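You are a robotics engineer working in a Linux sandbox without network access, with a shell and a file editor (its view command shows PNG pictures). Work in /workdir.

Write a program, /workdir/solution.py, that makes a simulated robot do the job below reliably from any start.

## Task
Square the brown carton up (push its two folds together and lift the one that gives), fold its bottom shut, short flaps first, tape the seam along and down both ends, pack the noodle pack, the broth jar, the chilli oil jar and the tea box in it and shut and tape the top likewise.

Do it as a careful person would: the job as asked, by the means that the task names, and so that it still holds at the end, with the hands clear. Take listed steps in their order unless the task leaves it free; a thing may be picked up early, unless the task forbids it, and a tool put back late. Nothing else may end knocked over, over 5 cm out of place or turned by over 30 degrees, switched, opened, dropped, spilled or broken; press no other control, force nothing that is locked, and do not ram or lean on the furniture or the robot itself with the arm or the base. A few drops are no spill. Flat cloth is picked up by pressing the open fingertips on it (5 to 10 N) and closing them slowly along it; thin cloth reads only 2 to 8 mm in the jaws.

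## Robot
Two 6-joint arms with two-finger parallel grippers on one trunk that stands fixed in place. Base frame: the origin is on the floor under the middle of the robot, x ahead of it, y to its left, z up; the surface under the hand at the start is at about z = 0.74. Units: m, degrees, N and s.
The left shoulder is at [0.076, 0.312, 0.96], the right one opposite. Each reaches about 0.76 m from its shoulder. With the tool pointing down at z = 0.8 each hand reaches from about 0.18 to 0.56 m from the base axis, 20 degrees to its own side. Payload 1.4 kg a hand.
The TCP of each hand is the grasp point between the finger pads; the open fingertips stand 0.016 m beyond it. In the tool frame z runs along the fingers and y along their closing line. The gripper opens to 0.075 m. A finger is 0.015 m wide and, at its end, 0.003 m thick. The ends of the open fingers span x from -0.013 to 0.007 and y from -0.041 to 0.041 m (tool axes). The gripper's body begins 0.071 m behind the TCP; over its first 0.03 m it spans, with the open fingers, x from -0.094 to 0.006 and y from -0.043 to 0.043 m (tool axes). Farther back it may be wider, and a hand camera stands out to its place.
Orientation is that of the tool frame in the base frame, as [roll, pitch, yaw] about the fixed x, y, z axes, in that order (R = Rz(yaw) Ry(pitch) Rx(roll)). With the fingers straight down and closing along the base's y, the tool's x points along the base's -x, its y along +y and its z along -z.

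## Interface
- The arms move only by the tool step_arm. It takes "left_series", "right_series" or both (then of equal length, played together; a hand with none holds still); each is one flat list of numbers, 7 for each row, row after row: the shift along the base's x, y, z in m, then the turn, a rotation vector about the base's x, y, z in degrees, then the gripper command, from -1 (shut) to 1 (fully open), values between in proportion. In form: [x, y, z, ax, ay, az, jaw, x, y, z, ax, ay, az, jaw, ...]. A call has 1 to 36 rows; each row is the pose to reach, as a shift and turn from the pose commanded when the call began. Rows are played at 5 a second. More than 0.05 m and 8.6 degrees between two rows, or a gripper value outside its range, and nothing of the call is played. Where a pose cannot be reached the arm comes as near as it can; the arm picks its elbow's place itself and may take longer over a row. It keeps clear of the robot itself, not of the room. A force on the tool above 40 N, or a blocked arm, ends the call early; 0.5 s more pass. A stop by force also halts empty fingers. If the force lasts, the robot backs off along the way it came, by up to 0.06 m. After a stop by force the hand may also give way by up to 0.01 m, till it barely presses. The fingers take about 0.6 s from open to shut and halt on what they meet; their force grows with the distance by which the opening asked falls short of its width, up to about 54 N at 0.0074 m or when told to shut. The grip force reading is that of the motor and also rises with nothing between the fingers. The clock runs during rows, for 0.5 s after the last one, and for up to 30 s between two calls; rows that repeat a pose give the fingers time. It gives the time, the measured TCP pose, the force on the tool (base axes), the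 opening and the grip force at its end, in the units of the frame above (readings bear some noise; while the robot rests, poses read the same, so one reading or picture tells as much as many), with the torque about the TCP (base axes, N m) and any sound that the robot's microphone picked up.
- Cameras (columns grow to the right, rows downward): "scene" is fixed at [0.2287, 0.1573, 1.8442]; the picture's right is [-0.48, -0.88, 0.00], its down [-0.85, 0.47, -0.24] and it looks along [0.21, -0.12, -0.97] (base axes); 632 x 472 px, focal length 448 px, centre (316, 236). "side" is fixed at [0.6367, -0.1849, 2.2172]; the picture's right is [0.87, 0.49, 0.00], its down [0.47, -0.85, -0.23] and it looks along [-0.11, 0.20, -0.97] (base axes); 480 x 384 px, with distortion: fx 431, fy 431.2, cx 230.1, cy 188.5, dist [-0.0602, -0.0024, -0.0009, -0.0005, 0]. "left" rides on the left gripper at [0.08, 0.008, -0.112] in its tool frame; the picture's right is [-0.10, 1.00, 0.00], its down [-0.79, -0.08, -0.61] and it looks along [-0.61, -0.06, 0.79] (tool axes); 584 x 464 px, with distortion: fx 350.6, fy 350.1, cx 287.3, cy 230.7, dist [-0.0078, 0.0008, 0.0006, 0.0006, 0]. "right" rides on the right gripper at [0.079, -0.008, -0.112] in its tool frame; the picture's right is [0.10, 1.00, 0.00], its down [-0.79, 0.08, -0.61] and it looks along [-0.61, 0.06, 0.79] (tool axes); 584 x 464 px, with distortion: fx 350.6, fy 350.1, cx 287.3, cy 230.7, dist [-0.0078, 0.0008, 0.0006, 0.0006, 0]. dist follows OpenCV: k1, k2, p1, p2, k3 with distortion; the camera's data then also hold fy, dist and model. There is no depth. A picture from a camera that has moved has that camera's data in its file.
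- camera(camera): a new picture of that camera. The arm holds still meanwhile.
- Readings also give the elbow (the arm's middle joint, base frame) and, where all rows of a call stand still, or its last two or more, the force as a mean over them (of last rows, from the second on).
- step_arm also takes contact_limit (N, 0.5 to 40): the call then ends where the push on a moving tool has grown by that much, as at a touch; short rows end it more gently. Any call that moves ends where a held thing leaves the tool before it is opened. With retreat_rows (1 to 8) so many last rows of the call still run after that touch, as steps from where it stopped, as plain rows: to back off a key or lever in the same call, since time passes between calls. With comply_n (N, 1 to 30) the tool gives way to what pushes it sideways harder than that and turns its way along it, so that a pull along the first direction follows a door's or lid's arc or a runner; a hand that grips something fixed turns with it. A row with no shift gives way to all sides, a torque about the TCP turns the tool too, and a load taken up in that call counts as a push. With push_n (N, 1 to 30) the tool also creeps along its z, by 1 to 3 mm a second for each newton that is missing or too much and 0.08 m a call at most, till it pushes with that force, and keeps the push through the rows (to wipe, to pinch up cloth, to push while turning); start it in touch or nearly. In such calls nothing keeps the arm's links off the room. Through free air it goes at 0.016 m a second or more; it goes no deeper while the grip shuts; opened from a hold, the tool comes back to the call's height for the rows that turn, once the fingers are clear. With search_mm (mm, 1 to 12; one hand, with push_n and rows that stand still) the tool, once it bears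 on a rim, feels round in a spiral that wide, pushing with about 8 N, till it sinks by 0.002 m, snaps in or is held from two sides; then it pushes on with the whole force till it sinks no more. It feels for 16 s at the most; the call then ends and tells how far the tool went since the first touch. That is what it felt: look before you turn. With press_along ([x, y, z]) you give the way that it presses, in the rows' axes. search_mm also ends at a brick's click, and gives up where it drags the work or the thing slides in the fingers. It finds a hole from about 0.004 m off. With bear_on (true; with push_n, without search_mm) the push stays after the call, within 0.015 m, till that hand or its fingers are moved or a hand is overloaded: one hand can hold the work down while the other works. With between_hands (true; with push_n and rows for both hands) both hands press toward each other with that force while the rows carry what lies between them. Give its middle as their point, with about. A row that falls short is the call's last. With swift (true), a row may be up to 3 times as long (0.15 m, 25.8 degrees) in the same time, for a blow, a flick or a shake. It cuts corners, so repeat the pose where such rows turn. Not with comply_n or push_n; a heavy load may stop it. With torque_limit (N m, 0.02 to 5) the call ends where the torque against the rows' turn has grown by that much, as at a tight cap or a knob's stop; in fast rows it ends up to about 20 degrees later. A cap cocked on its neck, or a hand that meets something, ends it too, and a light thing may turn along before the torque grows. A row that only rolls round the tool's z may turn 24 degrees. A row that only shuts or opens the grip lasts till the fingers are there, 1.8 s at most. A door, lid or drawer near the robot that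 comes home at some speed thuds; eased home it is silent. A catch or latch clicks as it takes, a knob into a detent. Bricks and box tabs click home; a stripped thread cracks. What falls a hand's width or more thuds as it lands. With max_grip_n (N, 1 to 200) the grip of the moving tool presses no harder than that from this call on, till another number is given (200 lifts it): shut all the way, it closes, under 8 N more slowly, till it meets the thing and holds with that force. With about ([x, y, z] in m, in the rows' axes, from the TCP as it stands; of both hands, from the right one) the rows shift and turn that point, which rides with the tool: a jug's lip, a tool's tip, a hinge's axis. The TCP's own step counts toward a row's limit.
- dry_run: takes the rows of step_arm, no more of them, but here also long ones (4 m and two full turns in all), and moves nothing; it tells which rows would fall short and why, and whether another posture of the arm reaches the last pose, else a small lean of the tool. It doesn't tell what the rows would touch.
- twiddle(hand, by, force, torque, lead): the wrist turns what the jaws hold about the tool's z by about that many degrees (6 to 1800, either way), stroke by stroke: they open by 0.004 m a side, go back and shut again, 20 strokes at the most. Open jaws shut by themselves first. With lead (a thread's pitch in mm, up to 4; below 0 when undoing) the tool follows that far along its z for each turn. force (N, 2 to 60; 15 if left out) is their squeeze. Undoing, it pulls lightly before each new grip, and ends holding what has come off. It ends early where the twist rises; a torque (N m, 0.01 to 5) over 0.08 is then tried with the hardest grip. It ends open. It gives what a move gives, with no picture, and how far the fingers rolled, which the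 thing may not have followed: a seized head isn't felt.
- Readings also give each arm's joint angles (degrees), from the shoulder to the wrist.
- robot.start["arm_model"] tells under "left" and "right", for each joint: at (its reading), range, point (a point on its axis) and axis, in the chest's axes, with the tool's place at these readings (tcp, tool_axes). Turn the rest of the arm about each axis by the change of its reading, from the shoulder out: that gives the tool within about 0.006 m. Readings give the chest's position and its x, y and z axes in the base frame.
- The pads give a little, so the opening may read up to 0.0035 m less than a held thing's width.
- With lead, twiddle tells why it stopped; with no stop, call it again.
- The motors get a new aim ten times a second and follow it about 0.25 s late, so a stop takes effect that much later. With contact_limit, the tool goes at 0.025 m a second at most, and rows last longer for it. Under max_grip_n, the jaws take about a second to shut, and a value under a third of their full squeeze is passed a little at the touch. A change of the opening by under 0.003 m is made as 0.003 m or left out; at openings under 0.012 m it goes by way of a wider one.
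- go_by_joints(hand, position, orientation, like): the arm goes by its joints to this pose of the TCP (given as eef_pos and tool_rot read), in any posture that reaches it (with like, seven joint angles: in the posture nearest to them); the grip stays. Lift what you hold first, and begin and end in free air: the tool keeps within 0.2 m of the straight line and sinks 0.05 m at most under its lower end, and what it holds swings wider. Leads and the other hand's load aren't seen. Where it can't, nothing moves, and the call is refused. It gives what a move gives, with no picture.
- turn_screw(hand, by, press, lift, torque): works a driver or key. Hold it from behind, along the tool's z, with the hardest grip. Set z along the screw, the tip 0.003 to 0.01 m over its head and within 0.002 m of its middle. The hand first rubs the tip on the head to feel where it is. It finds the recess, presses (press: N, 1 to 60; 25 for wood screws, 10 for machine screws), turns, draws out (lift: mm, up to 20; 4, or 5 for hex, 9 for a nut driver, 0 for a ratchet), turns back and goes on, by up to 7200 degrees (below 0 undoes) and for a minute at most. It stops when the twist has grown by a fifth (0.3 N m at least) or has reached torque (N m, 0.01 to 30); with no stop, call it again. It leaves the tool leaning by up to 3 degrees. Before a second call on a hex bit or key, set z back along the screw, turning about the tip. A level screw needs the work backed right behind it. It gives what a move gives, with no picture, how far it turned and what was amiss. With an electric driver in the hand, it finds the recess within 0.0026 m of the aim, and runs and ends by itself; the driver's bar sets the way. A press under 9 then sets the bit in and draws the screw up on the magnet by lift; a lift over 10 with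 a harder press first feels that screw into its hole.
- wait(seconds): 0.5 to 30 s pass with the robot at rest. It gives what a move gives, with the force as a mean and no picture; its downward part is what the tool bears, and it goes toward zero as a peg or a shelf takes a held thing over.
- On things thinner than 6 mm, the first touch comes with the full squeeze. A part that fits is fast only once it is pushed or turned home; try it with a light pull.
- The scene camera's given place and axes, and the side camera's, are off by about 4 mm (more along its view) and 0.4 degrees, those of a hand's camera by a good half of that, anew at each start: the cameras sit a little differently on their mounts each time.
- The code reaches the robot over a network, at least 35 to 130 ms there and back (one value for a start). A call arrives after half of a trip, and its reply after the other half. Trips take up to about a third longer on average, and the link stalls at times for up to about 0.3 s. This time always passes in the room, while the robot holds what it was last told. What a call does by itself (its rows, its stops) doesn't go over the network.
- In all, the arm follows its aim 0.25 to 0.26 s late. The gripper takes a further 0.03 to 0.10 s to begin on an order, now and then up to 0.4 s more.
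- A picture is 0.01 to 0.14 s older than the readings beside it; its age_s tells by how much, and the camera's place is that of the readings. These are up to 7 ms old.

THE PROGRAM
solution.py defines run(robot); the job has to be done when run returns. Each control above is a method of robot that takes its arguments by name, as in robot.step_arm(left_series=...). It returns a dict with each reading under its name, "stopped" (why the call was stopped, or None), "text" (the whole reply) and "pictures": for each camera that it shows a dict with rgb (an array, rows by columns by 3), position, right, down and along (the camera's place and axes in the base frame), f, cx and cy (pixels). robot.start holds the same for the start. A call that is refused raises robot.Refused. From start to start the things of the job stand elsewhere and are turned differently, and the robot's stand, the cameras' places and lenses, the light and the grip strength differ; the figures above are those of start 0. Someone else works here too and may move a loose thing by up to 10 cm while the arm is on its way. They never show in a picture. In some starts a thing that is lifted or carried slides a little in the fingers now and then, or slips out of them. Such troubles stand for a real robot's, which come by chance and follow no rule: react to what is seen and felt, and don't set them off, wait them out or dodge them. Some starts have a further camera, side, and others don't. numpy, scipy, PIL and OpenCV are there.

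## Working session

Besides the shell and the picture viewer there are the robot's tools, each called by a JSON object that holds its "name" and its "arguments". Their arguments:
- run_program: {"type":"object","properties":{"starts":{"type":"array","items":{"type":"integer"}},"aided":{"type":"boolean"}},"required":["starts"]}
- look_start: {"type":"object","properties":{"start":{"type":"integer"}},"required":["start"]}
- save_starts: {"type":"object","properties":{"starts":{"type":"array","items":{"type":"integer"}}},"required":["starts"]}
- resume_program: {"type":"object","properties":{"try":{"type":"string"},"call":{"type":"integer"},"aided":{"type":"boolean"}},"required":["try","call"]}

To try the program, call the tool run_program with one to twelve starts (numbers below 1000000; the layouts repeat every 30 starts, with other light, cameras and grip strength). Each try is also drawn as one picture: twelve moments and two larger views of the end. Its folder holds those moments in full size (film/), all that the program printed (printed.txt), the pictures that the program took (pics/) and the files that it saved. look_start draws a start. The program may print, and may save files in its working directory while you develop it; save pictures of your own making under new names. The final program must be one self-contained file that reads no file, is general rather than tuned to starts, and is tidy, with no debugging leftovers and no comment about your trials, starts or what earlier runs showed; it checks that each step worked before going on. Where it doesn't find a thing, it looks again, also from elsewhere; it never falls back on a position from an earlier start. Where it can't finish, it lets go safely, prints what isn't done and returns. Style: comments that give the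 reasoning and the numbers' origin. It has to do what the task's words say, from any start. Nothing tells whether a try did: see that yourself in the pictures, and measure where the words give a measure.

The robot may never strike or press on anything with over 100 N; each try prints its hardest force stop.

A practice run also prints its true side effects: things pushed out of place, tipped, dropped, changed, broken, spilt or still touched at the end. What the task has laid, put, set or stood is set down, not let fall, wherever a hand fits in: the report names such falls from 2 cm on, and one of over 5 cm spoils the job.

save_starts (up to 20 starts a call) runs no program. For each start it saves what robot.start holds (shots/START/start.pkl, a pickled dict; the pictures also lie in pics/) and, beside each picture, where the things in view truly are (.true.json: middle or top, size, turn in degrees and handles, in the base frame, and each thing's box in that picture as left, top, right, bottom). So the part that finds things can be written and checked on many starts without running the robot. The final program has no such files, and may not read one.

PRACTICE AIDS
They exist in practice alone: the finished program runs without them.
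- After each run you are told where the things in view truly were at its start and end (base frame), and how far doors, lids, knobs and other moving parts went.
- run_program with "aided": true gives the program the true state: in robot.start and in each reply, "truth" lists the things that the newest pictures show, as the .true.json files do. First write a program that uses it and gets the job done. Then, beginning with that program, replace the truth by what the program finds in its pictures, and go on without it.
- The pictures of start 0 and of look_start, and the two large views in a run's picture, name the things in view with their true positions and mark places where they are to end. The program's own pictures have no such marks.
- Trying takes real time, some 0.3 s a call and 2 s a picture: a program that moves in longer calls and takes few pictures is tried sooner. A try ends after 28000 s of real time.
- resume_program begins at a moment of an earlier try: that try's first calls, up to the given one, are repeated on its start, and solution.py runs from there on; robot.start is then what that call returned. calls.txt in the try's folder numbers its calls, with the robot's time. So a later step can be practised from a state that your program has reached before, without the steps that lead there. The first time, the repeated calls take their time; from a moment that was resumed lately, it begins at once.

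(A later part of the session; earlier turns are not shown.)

View /workdir/dev/img/mont.png

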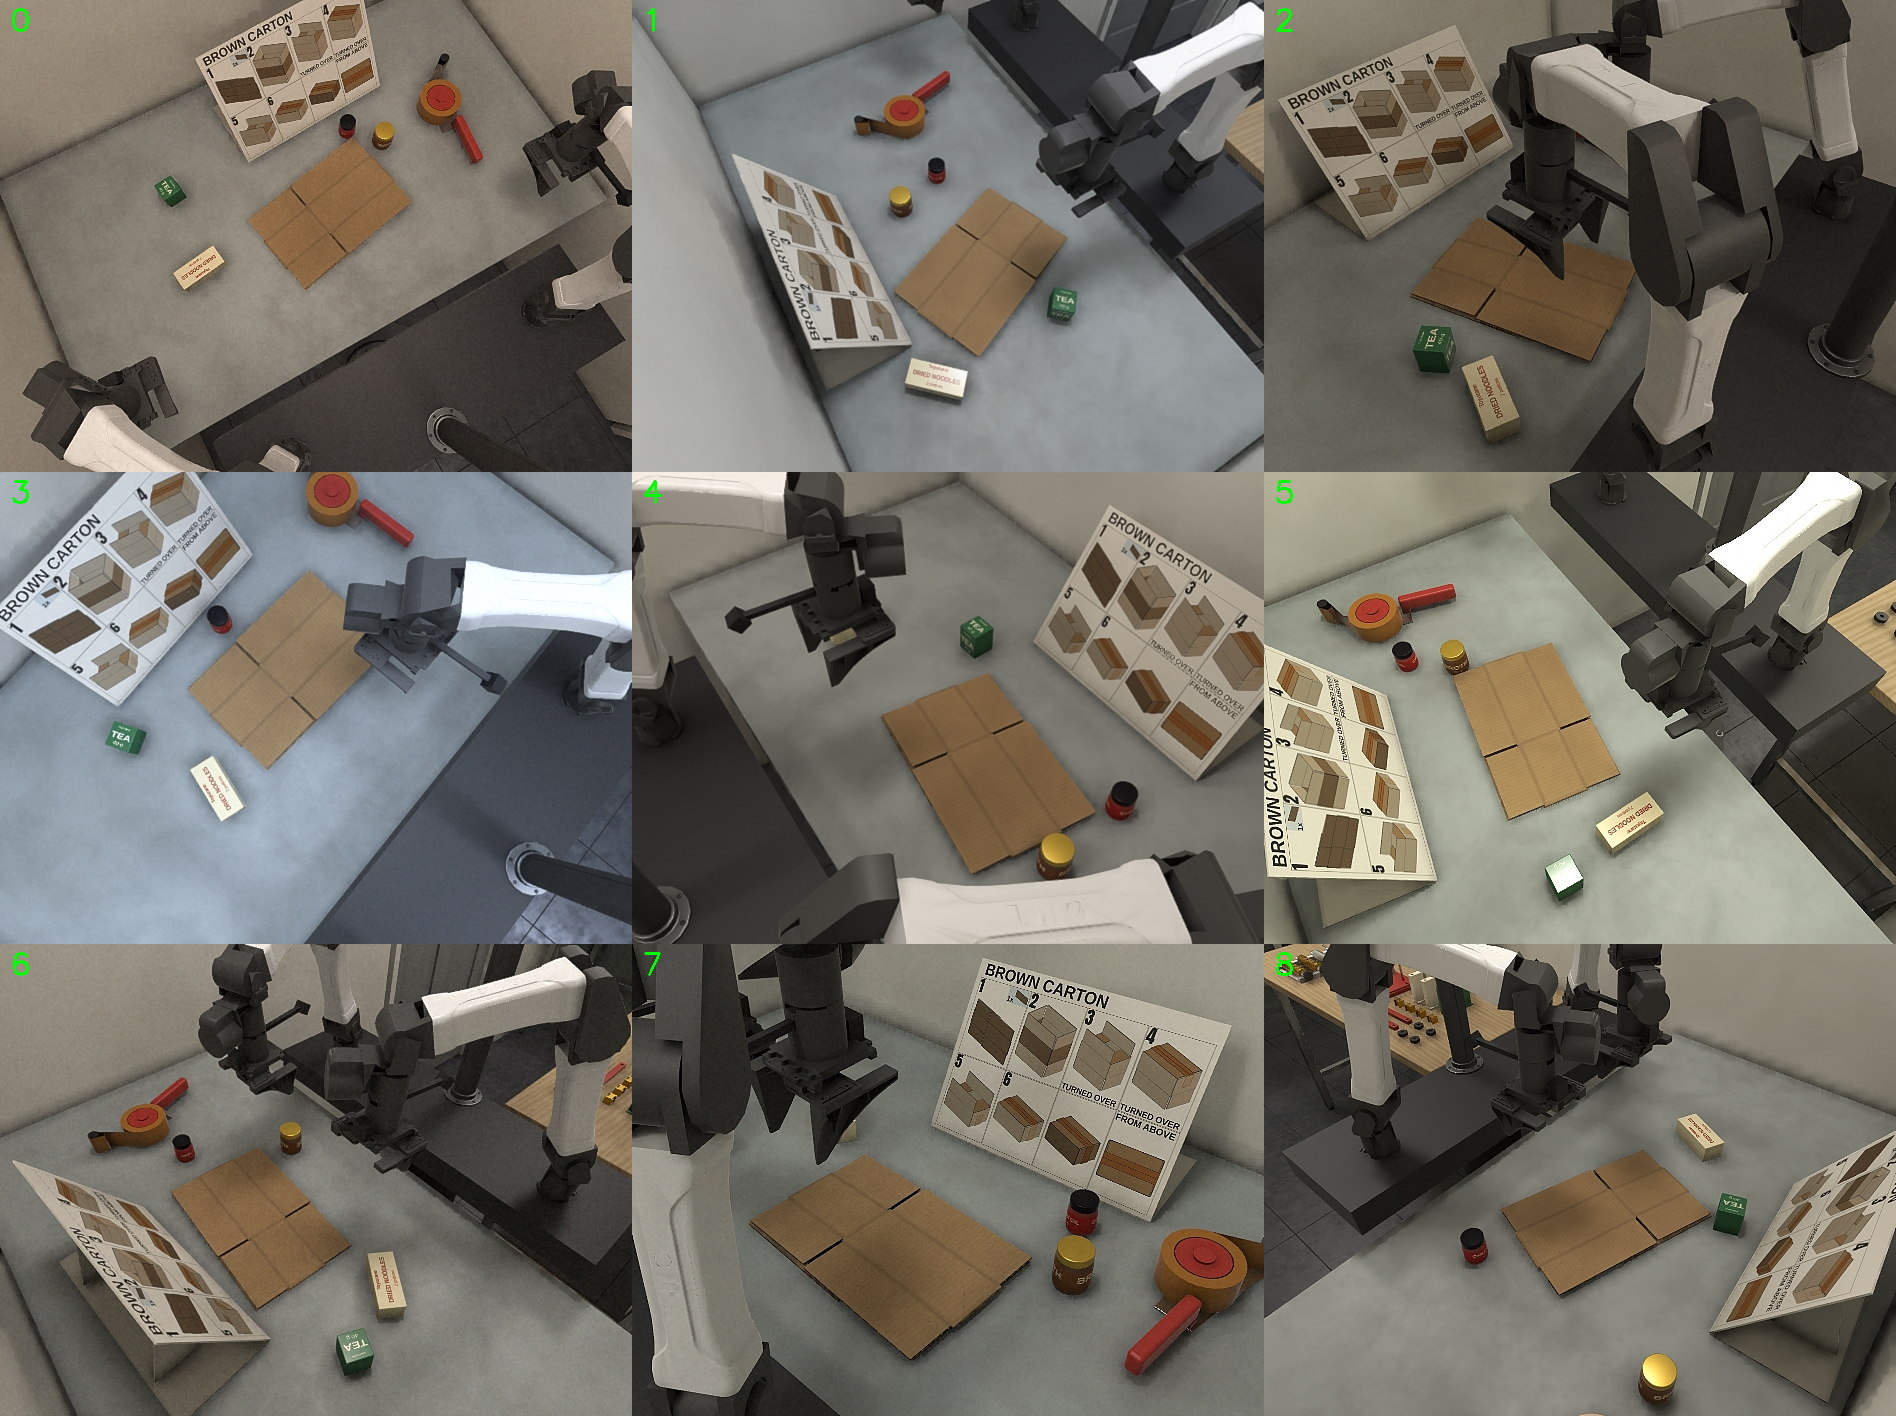

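```bash
cd /workdir; cat > dev/lay.py <<'E'
import json,pickle,glob,numpy as np,cv2
def truth(s):
    T={}
    for f in glob.glob(f'shots/{s}/pics/*.true.json'):
        for t in json.load(open(f))['things']: T[t['name']]=t
    return T
def proj(p,P):
    d=P-p['position']; x=d@p['right']; y=d@p['down']; z=d@p['along']
    x=x/z;y=y/z
    if 'dist' in p:
        k1,k2,p1,p2,k3=p['dist']; r=x*x+y*y; g=1+k1*r+k2*r*r+k3*r**3
        x,y=x*g+2*p1*x*y+p2*(r+2*x*x), y*g+p1*(r+2*y*y)+2*p2*x*y
    return np.stack([p['f']*x+p['cx'],p.get('fy',p['f'])*y+p['cy']],-1)
def top(p,z=0.745,res=0.003,x0=1.05,x1=0.1,y0=0.7,y1=-0.7):
    X,Y=np.meshgrid(np.arange(x0,x1,-res),np.arange(y0,y1,-res),indexing='ij')
    uv=proj(p,np.stack([X,Y,X*0+z],-1)).astype(np.float32)
    return cv2.remap(p['rgb'][:,:,::-1].copy(),uv[...,0],uv[...,1],cv2.INTER_CUBIC)
if __name__=='__main__':
  for k in range(2):
    ims=[]
    for s in range(15*k,15*k+15):
        d=pickle.load(open(f'shots/{s}/start.pkl','rb'))
        im=top(d['pictures']['scene'])
        cv2.putText(im,str(s),(10,30),0,1,(0,255,0),2)
        T=truth(s)
        for n,t in T.items():
            if 'size' in t and 'centre' in t:
                c=t['centre']; a=np.radians(t['yaw']); u=np.array([np.cos(a),np.sin(a)])*t['size'][0]/2; v=np.array([-np.sin(a),np.cos(a)])*t['size'][1]/2
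                pts=np.array([c[:2]+i*u+j*v for i,j in((1,1),(1,-1),(-1,-1),(-1,1))])
                cv2.polylines(im,[np.stack([(0.7-pts[:,1])/.003,(1.05-pts[:,0])/.003],-1).astype(np.int32)],True,(255,0,255),1)
        ims.append(im)
        g=lambda n:(T[n].get('centre',T[n].get('top'))[:2],T[n]['yaw']) if n in T else None
        print(s,'side' in d['pictures'],'in',g('brown carton inside'),T['brown carton inside']['size'],T['brown carton inside']['top'][2],'gun',g('red tape gun'),'N',g('noodle pack'),'T',g('tea box')[0],'B',g('broth jar')[0],'C',g('chilli oil jar')[0], np.round(d['pictures']['scene']['position'],2),d['pictures']['scene']['f'])
    ims.append(ims[0]*0)
    cv2.imwrite(f'dev/img/lay{k}.png',np.vstack([np.hstack(ims[i:i+4]) for i in range(0,16,4)]))
E
python3 dev/lay.py; grep leaflet dev/sum.txt; python3 -c "
import pickle,cv2
d=pickle.load(open('shots/7/start.pkl','rb'))
im=d['pictures']['scene']['rgb'][:,:,::-1]
cv2.imwrite('dev/img/z.png',cv2.resize(im[0:472,280:632],None,fx=3,fy=3,interpolation=cv2.INTER_CUBIC))"
```

```text
0 True in ([0.455, 0.024], -79.0) [0.208, 0.128] 0.813 gun ([0.588, -0.437], -8.0) N ([0.526, 0.315], 98.0) T [0.739, 0.296] B [0.611, -0.252] C [0.682, -0.185] [0.23 0.16 1.84] 448.1
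1 True in ([0.459, 0.157], 22.0) [0.208, 0.128] 0.813 gun ([0.438, -0.26], 15.0) N ([0.727, 0.392], 137.0) T [0.422, 0.391] B [0.602, -0.006] C [0.483, -0.045] [0.79 0.55 1.7 ] 456.3
2 True in ([0.525, 0.132], -168.0) [0.208, 0.128] 0.813 gun None N ([0.349, 0.302], -29.0) T [0.475, 0.293] B [0.391, -0.212] C [0.572, -0.156] [-0.01  0.57  1.5 ] 545.0
3 False in ([0.488, 0.054], -95.0) [0.208, 0.128] 0.813 gun None N ([0.467, 0.253], -17.0) T [0.668, 0.295] B [0.461, -0.228] C [0.689, -0.001] [0.31 0.14 1.81] 534.1
4 True in ([0.463, 0.091], -97.0) [0.208, 0.128] 0.813 gun ([0.526, -0.368], -14.0) N ([0.478, 0.441], 172.0) T [0.655, 0.252] B [0.468, -0.203] C [0.624, -0.189] [ 0.1  -0.46  1.64] 612.7
5 True in ([0.501, 0.174], -99.0) [0.208, 0.128] 0.813 gun None N ([0.491, 0.386], 1.0) T [0.641, 0.407] B [0.595, -0.118] C [0.684, -0.182] [0.74 0.61 1.65] 508.7
6 True in ([0.464, -0.026], -93.0) [0.208, 0.128] 0.813 gun ([0.522, -0.525], 21.0) N ([0.414, 0.196], -125.0) T [0.549, 0.252] B [0.307, -0.221] C [0.522, -0.364] [0.78 0.42 1.52] 441.2
7 True in ([0.397, -0.036], -94.0) [0.208, 0.128] 0.813 gun None N ([0.593, 0.168], -123.0) T [0.391, 0.272] B [0.541, -0.354] C [0.643, -0.308] [-0.02 -0.61  1.41] 648.4
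8 True in ([0.426, 0.006], -108.0) [0.208, 0.128] 0.813 gun None N ([0.472, 0.235], 154.0) T [0.641, 0.062] B [0.714, -0.299] C [0.319, -0.308] [ 0.82 -0.61  1.5 ] 494.6
9 True in ([0.481, 0.079], -114.0) [0.208, 0.128] 0.813 gun None N ([0.414, 0.301], -66.0) T [0.571, 0.25] B [0.43, -0.247] C [0.649, -0.144] [ 0.33 -0.54  1.54] 502.5
10 True in ([0.412, 0.223], -106.0) [0.208, 0.128] 0.813 gun ([0.436, -0.304], -19.0) N ([0.611, 0.362], 163.0) T [0.655, 0.204] B [0.642, -0.124] C [0.508, -0.128] [ 0.12 -0.46  1.65] 436.4
11 True in ([0.473, -0.014], 165.0) [0.208, 0.128] 0.813 gun ([0.517, -0.434], 19.0) N ([0.508, 0.181], -151.0) T [0.565, 0.315] B [0.702, -0.092] C [0.469, -0.247] [ 0.7  -0.41  1.62] 540.4
12 True in ([0.317, -0.109], -86.0) [0.208, 0.128] 0.813 gun ([0.435, -0.458], 5.0) N ([0.476, 0.274], 170.0) T [0.688, 0.245] B [0.598, 0.008] C [0.69, -0.345] [ 0.34 -0.62  1.61] 448.2
13 True in ([0.499, 0.112], -165.0) [0.208, 0.128] 0.813 gun ([0.597, -0.405], 7.0) N ([0.35, 0.31], 17.0) T [0.639, 0.348] B [0.485, -0.206] C [0.711, -0.144] [-0.03 -0.46  1.6 ] 522.2
14 True in ([0.544, 0.147], 155.0) [0.208, 0.128] 0.813 gun None N ([0.52, 0.389], -94.0) T [0.62, 0.395] B [0.472, -0.12] C [0.657, -0.098] [ 0.16 -0.45  1.7 ] 648.4
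15 True in ([0.413, 0.069], -65.0) [0.208, 0.128] 0.813 gun ([0.499, -0.405], 17.0) N ([0.467, 0.285], 29.0) T [0.639, 0.271] B [0.675, 0.015] C [0.517, -0.244] [0.13 0.62 1.42] 592.7
16 True in ([0.473, -0.009], 150.0) [0.208, 0.128] 0.813 gun ([0.579, -0.395], 12.0) N ([0.331, 0.332], 160.0) T [0.636, 0.339] B [0.442, -0.238] C [0.523, -0.239] [0.77 0.53 1.59] 430.5
17 True in ([0.538, -0.014], 160.0) [0.208, 0.128] 0.813 gun ([0.575, -0.472], 30.0) N ([0.467, 0.242], -165.0) T [0.581, 0.191] B [0.464, -0.204] C [0.611, -0.28] [ 0.23 -0.08  1.85] 513.0
18 True in ([0.421, 0.139], -88.0) [0.208, 0.128] 0.813 gun None N ([0.333, 0.312], 81.0) T [0.527, 0.438] B [0.671, -0.142] C [0.466, -0.176] [0.78 0.65 1.52] 469.0
19 True in ([0.421, -0.127], -2.0) [0.208, 0.128] 0.813 gun None N ([0.332, 0.239], 160.0) T [0.579, 0.298] B [0.358, -0.261] C [0.6, -0.27] [0.32 0.56 1.65] 523.2
20 True in ([0.502, 0.088], -152.0) [0.208, 0.128] 0.813 gun None N ([0.454, 0.402], 144.0) T [0.598, 0.322] B [0.583, -0.096] C [0.469, -0.208] [0.23 0.62 1.58] 484.8
21 True in ([0.374, 0.036], -122.0) [0.208, 0.128] 0.813 gun None N ([0.625, 0.145], 174.0) T [0.539, 0.249] B [0.658, -0.232] C [0.572, -0.064] [0.63 0.48 1.54] 489.7
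22 True in ([0.432, 0.059], 147.0) [0.208, 0.128] 0.813 gun ([0.502, -0.317], -10.0) N ([0.42, 0.301], -169.0) T [0.46, 0.21] B [0.491, -0.178] C [0.578, -0.185] [-0.06 -0.37  1.65] 648.4
23 True in ([0.394, 0.068], -87.0) [0.208, 0.128] 0.813 gun ([0.545, -0.396], 1.0) N ([0.495, 0.293], 142.0) T [0.633, 0.274] B [0.527, -0.237] C [0.43, -0.215] [0.83 0.52 1.55] 478.8
24 True in ([0.498, 0.017], 176.0) [0.208, 0.128] 0.813 gun ([0.453, -0.518], 18.0) N ([0.442, 0.2], -12.0) T [0.601, 0.164] B [0.397, -0.344] C [0.498, -0.303] [0.1  0.12 1.83] 609.3
25 True in ([0.514, 0.192], -151.0) [0.208, 0.128] 0.813 gun ([0.6, -0.363], 29.0) N ([0.607, 0.411], -171.0) T [0.407, 0.381] B [0.579, -0.121] C [0.659, -0.085] [0.11 0.62 1.64] 437.4
26 True in ([0.474, 0.097], -101.0) [0.208, 0.128] 0.813 gun ([0.573, -0.375], 5.0) N ([0.298, 0.135], 180.0) T [0.539, 0.291] B [0.579, -0.252] C [0.675, -0.073] [0.8  0.6  1.36] 513.0
27 True in ([0.47, 0.052], -73.0) [0.208, 0.128] 0.813 gun None N ([0.597, 0.342], 18.0) T [0.431, 0.233] B [0.367, -0.214] C [0.756, -0.259] [ 0.79 -0.56  1.52] 468.9
28 True in ([0.484, 0.146], 165.0) [0.208, 0.128] 0.813 gun ([0.529, -0.328], 28.0) N ([0.497, 0.446], 63.0) T [0.615, 0.413] B [0.688, -0.145] C [0.721, -0.06] [0.34 0.66 1.69] 479.4
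29 True in ([0.409, 0.187], -100.0) [0.208, 0.128] 0.813 gun ([0.472, -0.356], 17.0) N ([0.396, 0.482], 91.0) T [0.578, 0.423] B [0.554, -0.112] C [0.678, -0.159] [-0.25  0.68  1.15] 569.6
    carton leaflet {'centre': [0.772, 0.116, 0.873], 'size': [0.42, 0.193, 0.265], 'yaw': -101.0, 'foot_top_z': [0.74, 1.005]}
```

View /workdir/dev/img/lay0.png

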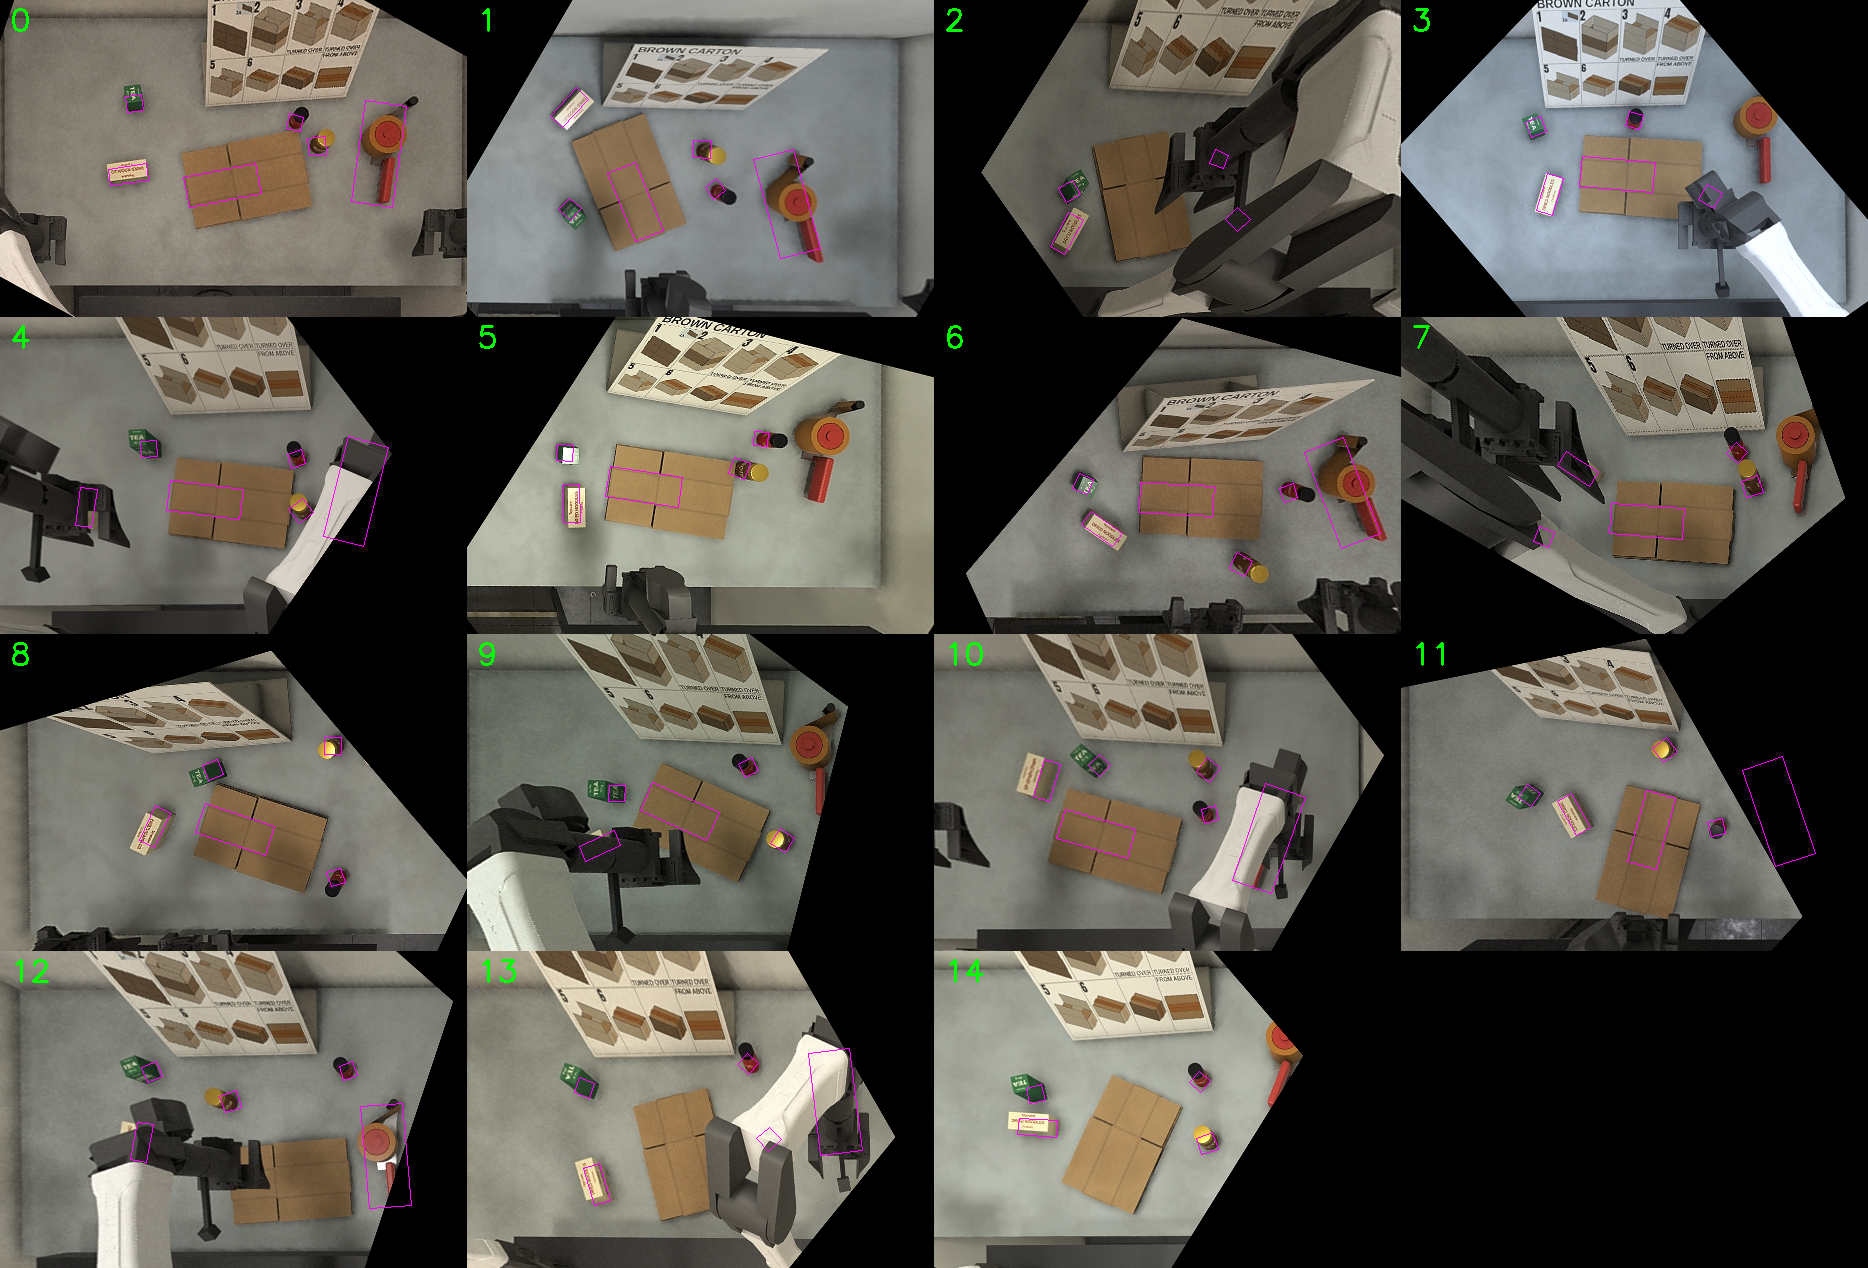

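View /workdir/dev/img/lay1.png

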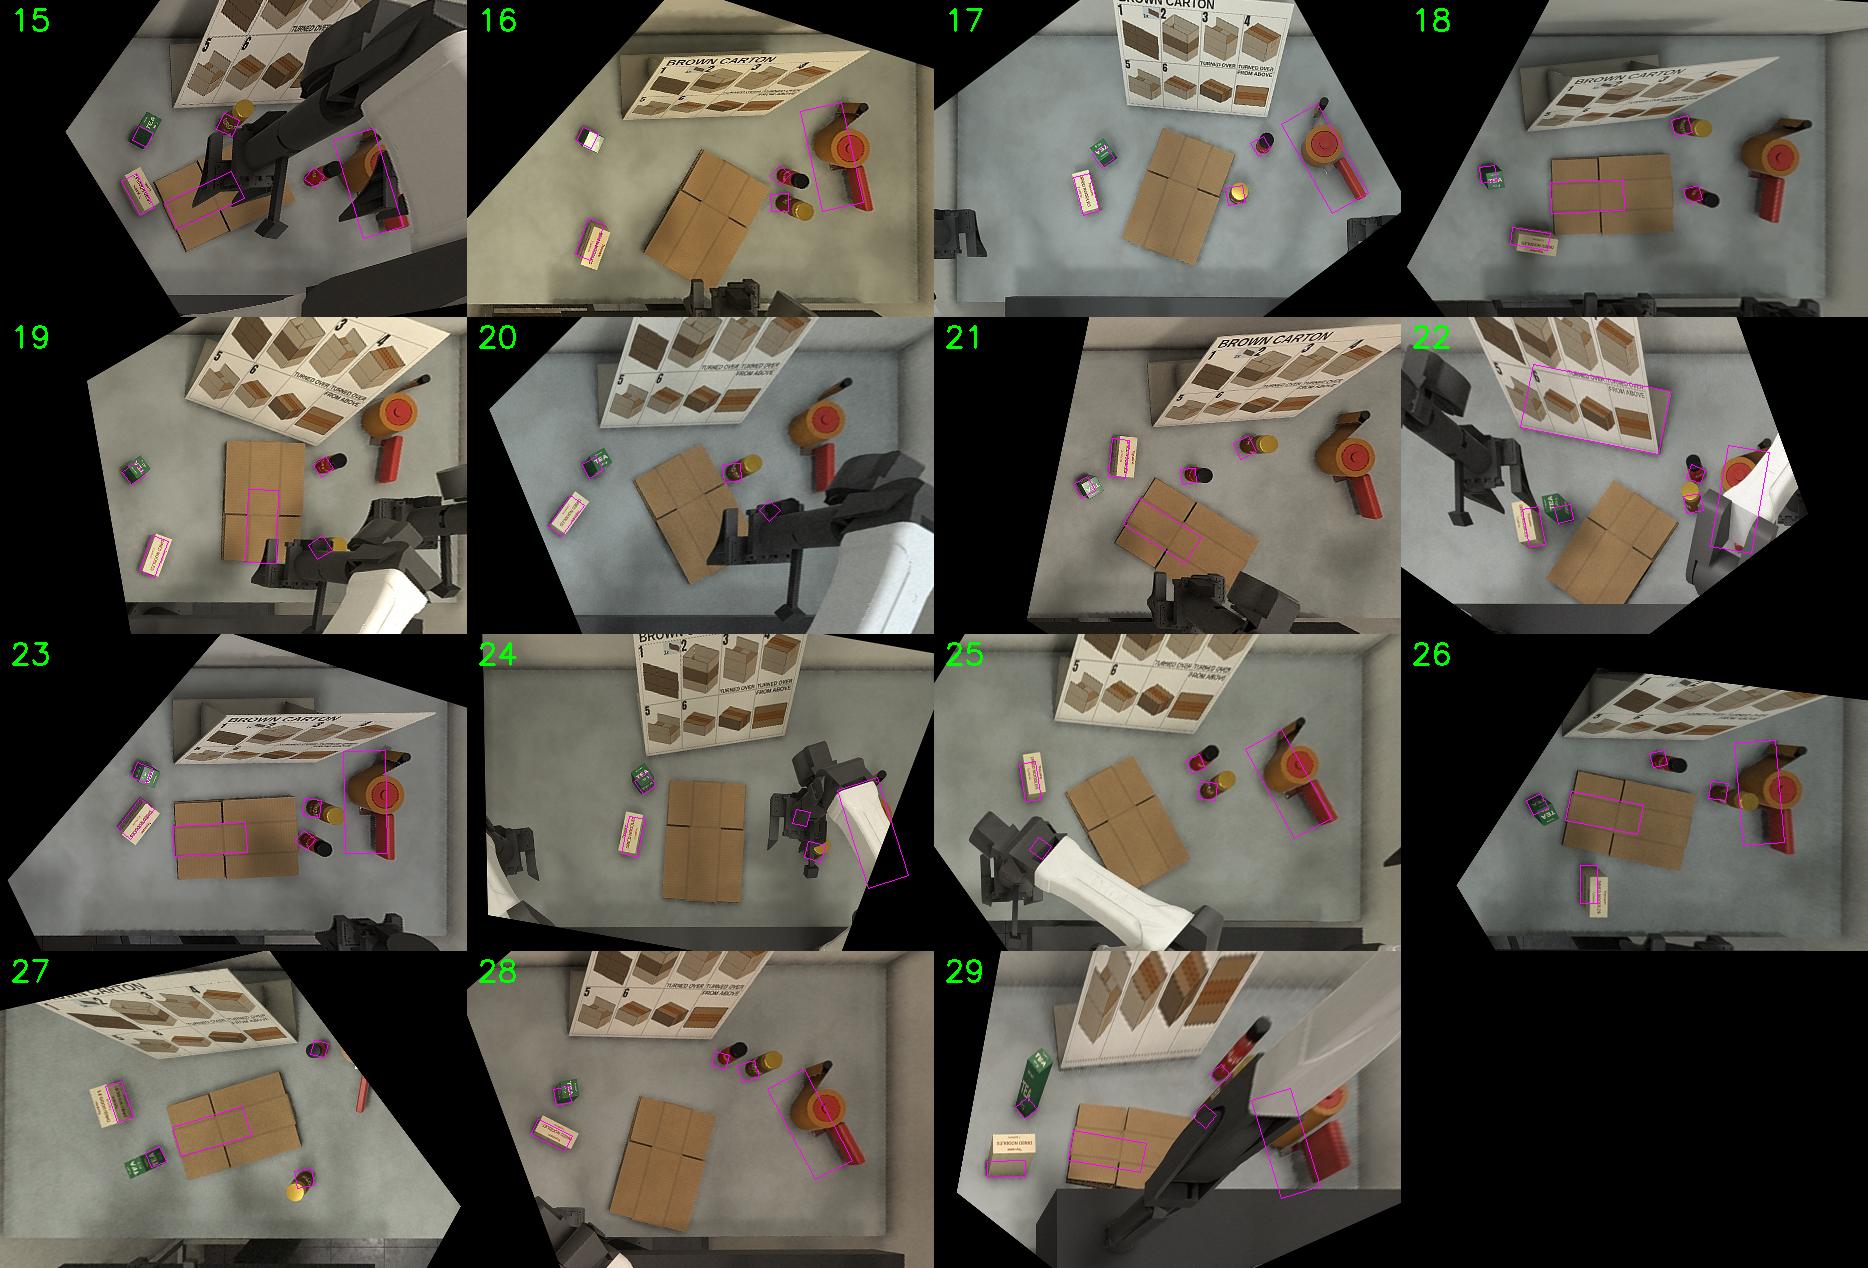

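View /workdir/dev/img/z.png

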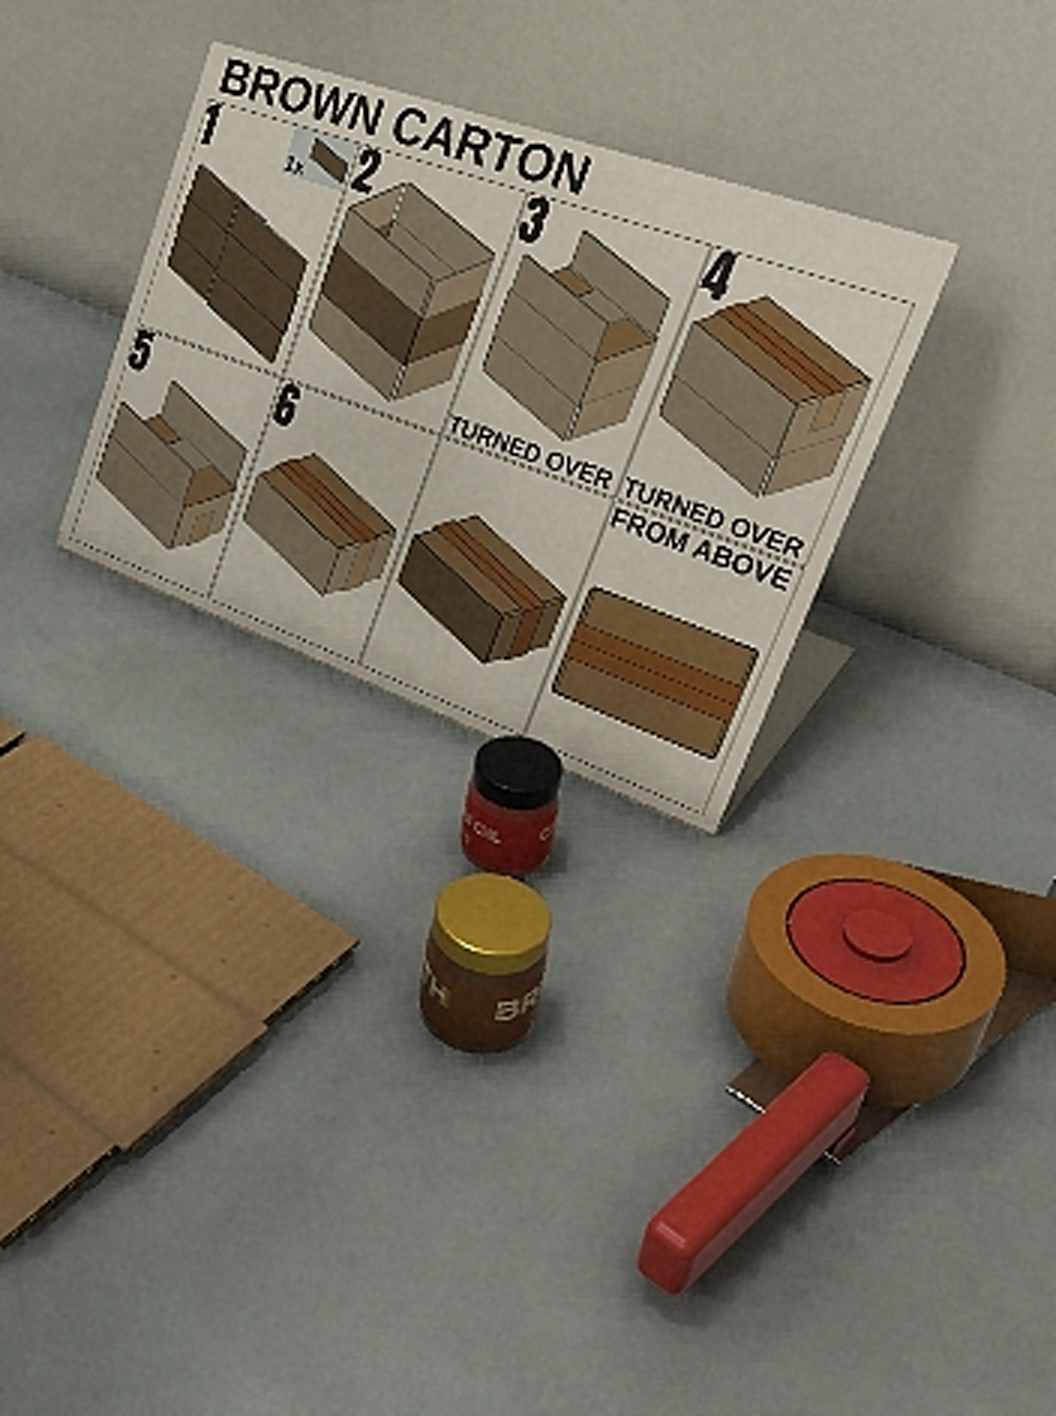

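```bash
cd /workdir; cat > dev/kin.py <<'E'
import numpy as np, pickle
from scipy.spatial.transform import Rotation as Rot
class Arm:
    def __init__(s,m,chest=np.array([0,0,0.96]),cax=np.eye(3)):
        idx=[0,1,3,4,5,6]
        s.at=np.radians(np.array(m['at'])[idx]); s.rng=np.radians(np.array(m['range'])[idx])
        s.pt=np.array(m['point'])[idx]@cax+chest; s.ax=np.array(m['axis'])[idx]@cax
        s.ax/=np.linalg.norm(s.ax,axis=1)[:,None]
        s.tcp=np.array(m['tcp'])@cax+chest; s.R=np.array(m['tool_axes'])
    def fk(s,q):
        R=np.eye(3);t=np.zeros(3);P=[];A=[]
        for i in range(6):
            P.append(R@s.pt[i]+t);A.append(R@s.ax[i])
            r=Rot.from_rotvec(s.ax[i]*(q[i]-s.at[i])).as_matrix()
            t=t+R@(s.pt[i]-r@s.pt[i]);R=R@r
        return R@s.tcp+t,R@s.R,np.array(P),np.array(A)
if __name__=='__main__':
    np.set_printoptions(precision=4,suppress=True)
    for st in (0,1,2):
      d=pickle.load(open(f'shots/{st}/start.pkl','rb'))
      for h in('left','right'):
        a=Arm(d['arm_model'][h])
        print(h,Rot.from_euler('xyz',d[h+'_tool_rot'],degrees=True).as_matrix()-a.R, Rot.from_euler('xyz',d[h+'_tool_rot'],degrees=True).as_matrix()-a.R.T)
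        p,R,P,A=a.fk(np.radians([0,0,90,0,90,0]));print(p,R,P,A,sep='\n')
E
python3 dev/kin.py | head -90
```

```text
left [[-0.     -0.0002 -0.0028]
 [-0.0002  0.      0.0007]
 [ 0.0027  0.0007  0.    ]] [[-0.     -0.0002 -0.0008]
 [-0.0002  0.      0.0007]
 [ 0.0007  0.0007  0.    ]]
[0.5652 0.3    1.24  ]
[[ 0.002  -0.0002  1.    ]
 [ 0.0001  1.      0.0001]
 [-1.      0.0001  0.0021]]
[[0.06   0.3    0.9191]
 [0.08   0.3    0.96  ]
 [0.08   0.2999 1.224 ]
 [0.325  0.3    1.284 ]
 [0.3989 0.3    1.3234]
 [0.4343 0.3    1.284 ]]
[[ 0.      0.     -1.    ]
 [-0.0001  1.      0.    ]
 [-0.0001  1.      0.    ]
 [-0.0001  1.      0.    ]
 [-0.0001 -0.      1.    ]
 [-1.     -0.0002 -0.0001]]
right [[ 0.     -0.0005 -0.0251]
 [-0.0005 -0.      0.    ]
 [ 0.0251 -0.0002 -0.    ]] [[ 0.     -0.0005  0.0007]
 [-0.0005 -0.     -0.0001]
 [-0.0007 -0.0001 -0.    ]]
[ 0.5654 -0.3     1.2401]
[[ 0.0259 -0.0001  0.9996]
 [-0.      1.      0.0001]
 [-0.9997 -0.      0.0259]]
[[ 0.06   -0.3     0.9191]
 [ 0.08   -0.3     0.96  ]
 [ 0.08   -0.3     1.224 ]
 [ 0.325  -0.3     1.284 ]
 [ 0.399  -0.3     1.3236]
 [ 0.4343 -0.3     1.2841]]
[[ 0.      0.      1.    ]
 [ 0.      1.      0.    ]
 [ 0.      1.     -0.    ]
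 [ 0.      1.     -0.    ]
 [ 0.0001 -0.     -1.    ]
 [ 1.     -0.0001  0.0001]]
left [[ 0.      0.0006 -0.0041]
 [ 0.0006 -0.     -0.0006]
 [ 0.004  -0.0006  0.    ]] [[ 0.      0.0006  0.0005]
 [ 0.0006 -0.     -0.0006]
 [-0.0006 -0.0006  0.    ]]
[0.5653 0.3    1.24  ]
[[ 0.0045 -0.      1.    ]
 [ 0.0001  1.      0.    ]
 [-1.      0.0001  0.0046]]
[[0.06   0.3    0.9191]
 [0.08   0.2999 0.96  ]
 [0.08   0.2999 1.224 ]
 [0.325  0.3    1.284 ]
 [0.399  0.3    1.3235]
 [0.4343 0.3    1.284 ]]
[[ 0.      0.     -1.    ]
 [ 0.      1.      0.    ]
 [ 0.      1.      0.    ]
 [ 0.      1.     -0.    ]
 [ 0.0001 -0.      1.    ]
 [-1.     -0.      0.    ]]
right [[ 0.      0.001  -0.0345]
 [ 0.0012 -0.0001 -0.0004]
 [ 0.0345 -0.0006  0.0001]] [[ 0.      0.0011 -0.0005]
 [ 0.0011 -0.0001 -0.0005]
 [ 0.0005 -0.0005  0.0001]]
[ 0.5653 -0.3     1.2399]
[[ 0.0341 -0.0002  0.9995]
 [ 0.      1.      0.0003]
 [-0.9994  0.0001  0.0341]]
[[ 0.06   -0.3     0.9191]
 [ 0.08   -0.3     0.96  ]
 [ 0.08   -0.3     1.224 ]
 [ 0.325  -0.3     1.284 ]
 [ 0.399  -0.3     1.3235]
 [ 0.4342 -0.3     1.2839]]
[[ 0.      0.      1.    ]
 [-0.      1.      0.    ]
 [-0.      1.     -0.    ]
 [-0.      1.      0.    ]
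 [ 0.0001  0.     -1.    ]
 [ 1.      0.0001  0.0001]]
left [[ 0.      0.0009 -0.0072]
 [ 0.0009  0.      0.0008]
 [ 0.0071  0.0008 -0.0001]] [[ 0.      0.0009  0.    ]
 [ 0.0009  0.      0.0008]
 [-0.0001  0.0008 -0.0001]]
[0.5654 0.3    1.2401]
```

```bash
cd /workdir; mkdir -p src; cat > src/kin.py <<'E'
import numpy as np
from scipy.spatial.transform import Rotation as Rot
SIDE={'left':1.0,'right':-1.0}
LIM=np.array([[-148,173],[-88,118],[2,175],[-88,88],[2,178],[-118,118]],float)
UP,FORE,FORE_UP,WR,HAND,OFF=0.264,0.245,0.06,0.074,0.1663,0.044
def Ry(a): return Rot.from_euler('y',a,degrees=True).as_matrix()
def Rz(a): return Rot.from_euler('z',a,degrees=True).as_matrix()
def Rx(a): return Rot.from_euler('x',a,degrees=True).as_matrix()
def fk(h,q,pts=False):
    s=SIDE[h]
    R=Rz(-s*q[0]); sh=np.array([0.06,0.3*s,0.96])+R@[0.02,0,0]
    R=R@Ry(q[1]); el=sh+R@[0,0,UP]
    R=R@Ry(q[2]-90); w4=el+R@[FORE,0,FORE_UP]
    R=R@Ry(q[3]); w5=w4+R@[WR,0,0]
    R=R@Rz(s*(q[4]-90))@Rx(-s*q[5])@Ry(90)
    p=w5+R@[OFF,0,HAND]
    return (p,R,[sh,el,w4,w5]) if pts else (p,R)
def ik(h,p,R):
    s=SIDE[h]
    w5=p-R@[OFF,0,HAND]-[0.06,0.3*s,0.96]
    a=np.degrees(np.arctan2(w5[1],w5[0]))
    M=Rz(-a)@R@Ry(-90)
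    pit,yaw,roll=Rot.from_matrix(M).as_euler('YZX',degrees=True)
    r=np.hypot(w5[0],w5[1])-0.02-WR*np.cos(np.radians(pit)); z=w5[2]+WR*np.sin(np.radians(pit))
    d=np.hypot(r,z); l2=np.hypot(FORE,FORE_UP)
    c=(d*d-UP*UP-l2*l2)/(2*UP*l2)
    if abs(c)>1: return None
    b=np.arccos(c)
    q2=np.degrees(np.arctan2(r,z)-np.arctan2(l2*np.sin(b),UP+l2*np.cos(b)))
    q3=np.degrees(b+np.arctan2(FORE_UP,FORE))
    return np.array([-s*a,q2,q3,(pit-q2-q3+90+180)%360-180,90+s*yaw,-s*roll])
def margin(h,p,R):
    q=ik(h,np.array(p,float),R)
    if q is None: return -99
    m=np.minimum(q-LIM[:,0],LIM[:,1]-q)
    return min(m.min(),q[2]-20)
if __name__=='__main__':
    import pickle
    for st in (0,1,2):
      d=pickle.load(open(f'shots/{st}/start.pkl','rb'))
      for h in SIDE:
        q=np.delete(d[h+'_joint angles'],2)
        p,R=fk(h,q); R0=Rot.from_euler('xyz',d[h+'_tool_rot'],degrees=True).as_matrix()
        print(np.round(p-d[h+'_eef_pos'],4),np.round(Rot.from_matrix(R@R0.T).as_rotvec(degrees=True),2),np.round(ik(h,np.array(d[h+'_eef_pos']),R0)-q,2))
E
python3 src/kin.py
```

```text
[-0.     -0.     -0.0002] [-0.04 -0.09  0.  ] [ 0.05  0.06 -0.09  0.08  0.08  0.05]
[ 0.0001 -0.0004  0.0003] [-0.05  0.02  0.  ] [ 0.02 -0.05  0.12 -0.06 -0.05  0.02]
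[0.0003 0.0001 0.0004] [ 0.   -0.08 -0.  ] [ 0.02  0.02  0.08 -0.01 -0.01  0.02]
[ 0.0005  0.0001 -0.0002] [ 0.06 -0.05  0.  ] [-0.01 -0.07  0.04  0.06  0.07 -0.  ]
[-0.0005 -0.0001 -0.    ] [-0.05  0.04 -0.  ] [-0.02  0.07 -0.09  0.    0.06 -0.02]
[-0.0001  0.0003 -0.0001] [-0.09 -0.02  0.  ] [-0.09 -0.05  0.05 -0.04 -0.08 -0.09]
```

```bash
cd /workdir; python3 - <<'E'
s=open('src/kin.py').read()
open('src/kin.py','w').write(s[:s.index("if __name__")])
E
cat > src/lib0.py <<'E'
import pickle, time, json
np.set_printoptions(precision=4,suppress=True,linewidth=200)
def rotv(R): return Rot.from_matrix(R).as_rotvec(degrees=True)
def fromv(v): return Rot.from_rotvec(np.array(v,float),degrees=True).as_matrix()
def unit(v): v=np.array(v,float); return v/np.linalg.norm(v)
def tool(z,x):
    z=unit(z); x=unit(np.array(x,float)-np.dot(x,z)*z); return np.column_stack([x,np.cross(z,x),z])
DOWN=tool([0,0,-1],[-1,0,0])
class Bot:
    def __init__(s,robot):
        s.r=robot; s.last=robot.start; s.n=0
        s.cmd={h:s.pose(h) for h in SIDE}
        s.jaw={h:min(1,s.last[h+'_width']/0.0375-1) for h in SIDE}
    def pose(s,h):
        return np.array(s.last[h+'_eef_pos'],float),Rot.from_euler('xyz',s.last[h+'_tool_rot'],degrees=True).as_matrix()
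    def show(s,tag=''):
        L=s.last
        o=f"[{s.n}] t={L['clock']:.1f} {tag}"
        for h in s.moved:
            p,R=s.pose(h)
            o+=f" | {h[0]} p{np.round(p,4)} e{np.round((p-s.cmd[h][0])*1000,1)} er{np.round(rotv(R@s.cmd[h][1].T),1)} F{L[h+'_contact_force']} w{L[h+'_width']} g{L[h+'_grasp_force']}"
        if L['stopped']: o+=' STOP '+str(L['stopped'])
        print(o)
    def play(s,paths,tag='',**kw):
        n=max(len(v) for v in paths.values())
        s.moved=list(paths)
        for i0 in range(0,n,36):
            a={}
            for h,v in paths.items():
                v=list(v)+[v[-1]]*(n-len(v)); v=v[i0:i0+36]
                p0,R0=s.cmd[h]
                a[h+'_series']=[float(x) for p,R,j in v for x in (*(p-p0),*rotv(R@R0.T),j)]
                s.cmd[h]=(np.array(v[-1][0]),v[-1][1]); s.jaw[h]=v[-1][2]
            s.last=s.r.step_arm(**a,**kw); s.n+=1
            s.show(tag)
            if s.last['stopped']: break
        return s.last
    def line(s,h,p=None,R=None,jaw=None,v=0.15,w=35,n=None,start=None):
        p0,R0=start or s.cmd[h]
        p=p0 if p is None else np.array(p,float); R=R0 if R is None else R; jaw=s.jaw[h] if jaw is None else jaw
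        rv=rotv(R@R0.T)
        n=n or int(max(1,np.ceil(np.linalg.norm(p-p0)/(v/5)),np.ceil(np.linalg.norm(rv)/(w/5))))
        return [(p0+(p-p0)*t,fromv(rv*t)@R0,jaw) for t in np.arange(1,n+1)/n]
    def go(s,h,p=None,R=None,jaw=None,v=0.15,w=35,hold=0,tag='',**kw):
        a=s.line(h,p,R,jaw,v,w); return s.play({h:a+[a[-1]]*hold},tag,**kw)
    def cam(s,c):
        r=s.r.camera(camera=c); s.n+=1
        return r['pictures'][c]
def lookat(h,eye,target,upish):
    # tool pose that puts the hand camera at eye looking at target; tool x as near upish as can be
    al=unit(np.array(target)-eye); t=np.array([-0.61,-0.06*SIDE[h],0.79]); 
    A=tool(al,upish); B=tool(t,[1,0,0]); R=A@B.T
    return np.array(eye)-R@[0.08,0.008*SIDE[h],-0.112],R
E
cat > build.sh <<'E'
#!/bin/bash
cd /workdir; cat "$@" > solution.py; python3 -m py_compile solution.py
E
chmod +x build.sh
cat > src/e1.py <<'E'
def run(robot):
    b=Bot(robot)
    print([k for k in dir(robot) if not k.startswith('_')])
    t=time.time()
    r=b.go('right',[0.45,-0.44,0.95],DOWN,hold=2)
    print(r['text'],list(r['pictures']),list(r),time.time()-t)
    print(json.dumps(r.get('truth')))
    G=np.array([0.6,-0.437,0.77])
    for eye in ([0.40,-0.44,1.06],[0.5,-0.44,1.04],[0.45,-0.25,1.0],[0.40,-0.58,1.0]):
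        p,R=lookat('right',np.array(eye),G+[0.03,0,0],[-1,0,0]); print(p,ik('right',p,R))
        b.go('right',p,R,hold=2); b.cam('right')
    b.go('right',[0.5,-0.44,0.86],DOWN,hold=2); b.cam('right')
    b.go('right',[0.58,-0.44,0.86],Ry(-15)@DOWN,hold=2); b.cam('right')
    b.go('right',[0.45,-0.2,0.95],DOWN,hold=2)
    p,R=lookat('left',np.array([0.42,0.2,1.05]),[0.47,-0.2,1.05],[0,0,-1]); print(p,ik('left',p,R))
    p,R=lookat('left',np.array([0.35,0.25,1.1]),[0.5,-0.1,0.9],[0,0,-1]); print(p,ik('left',p,R))
    b.go('left',p,R,hold=2); b.cam('left')
    b.cam('scene')
    print(time.time()-t)
E
./build.sh src/kin.py src/lib0.py src/e1.py
```

```text
(no output)
```

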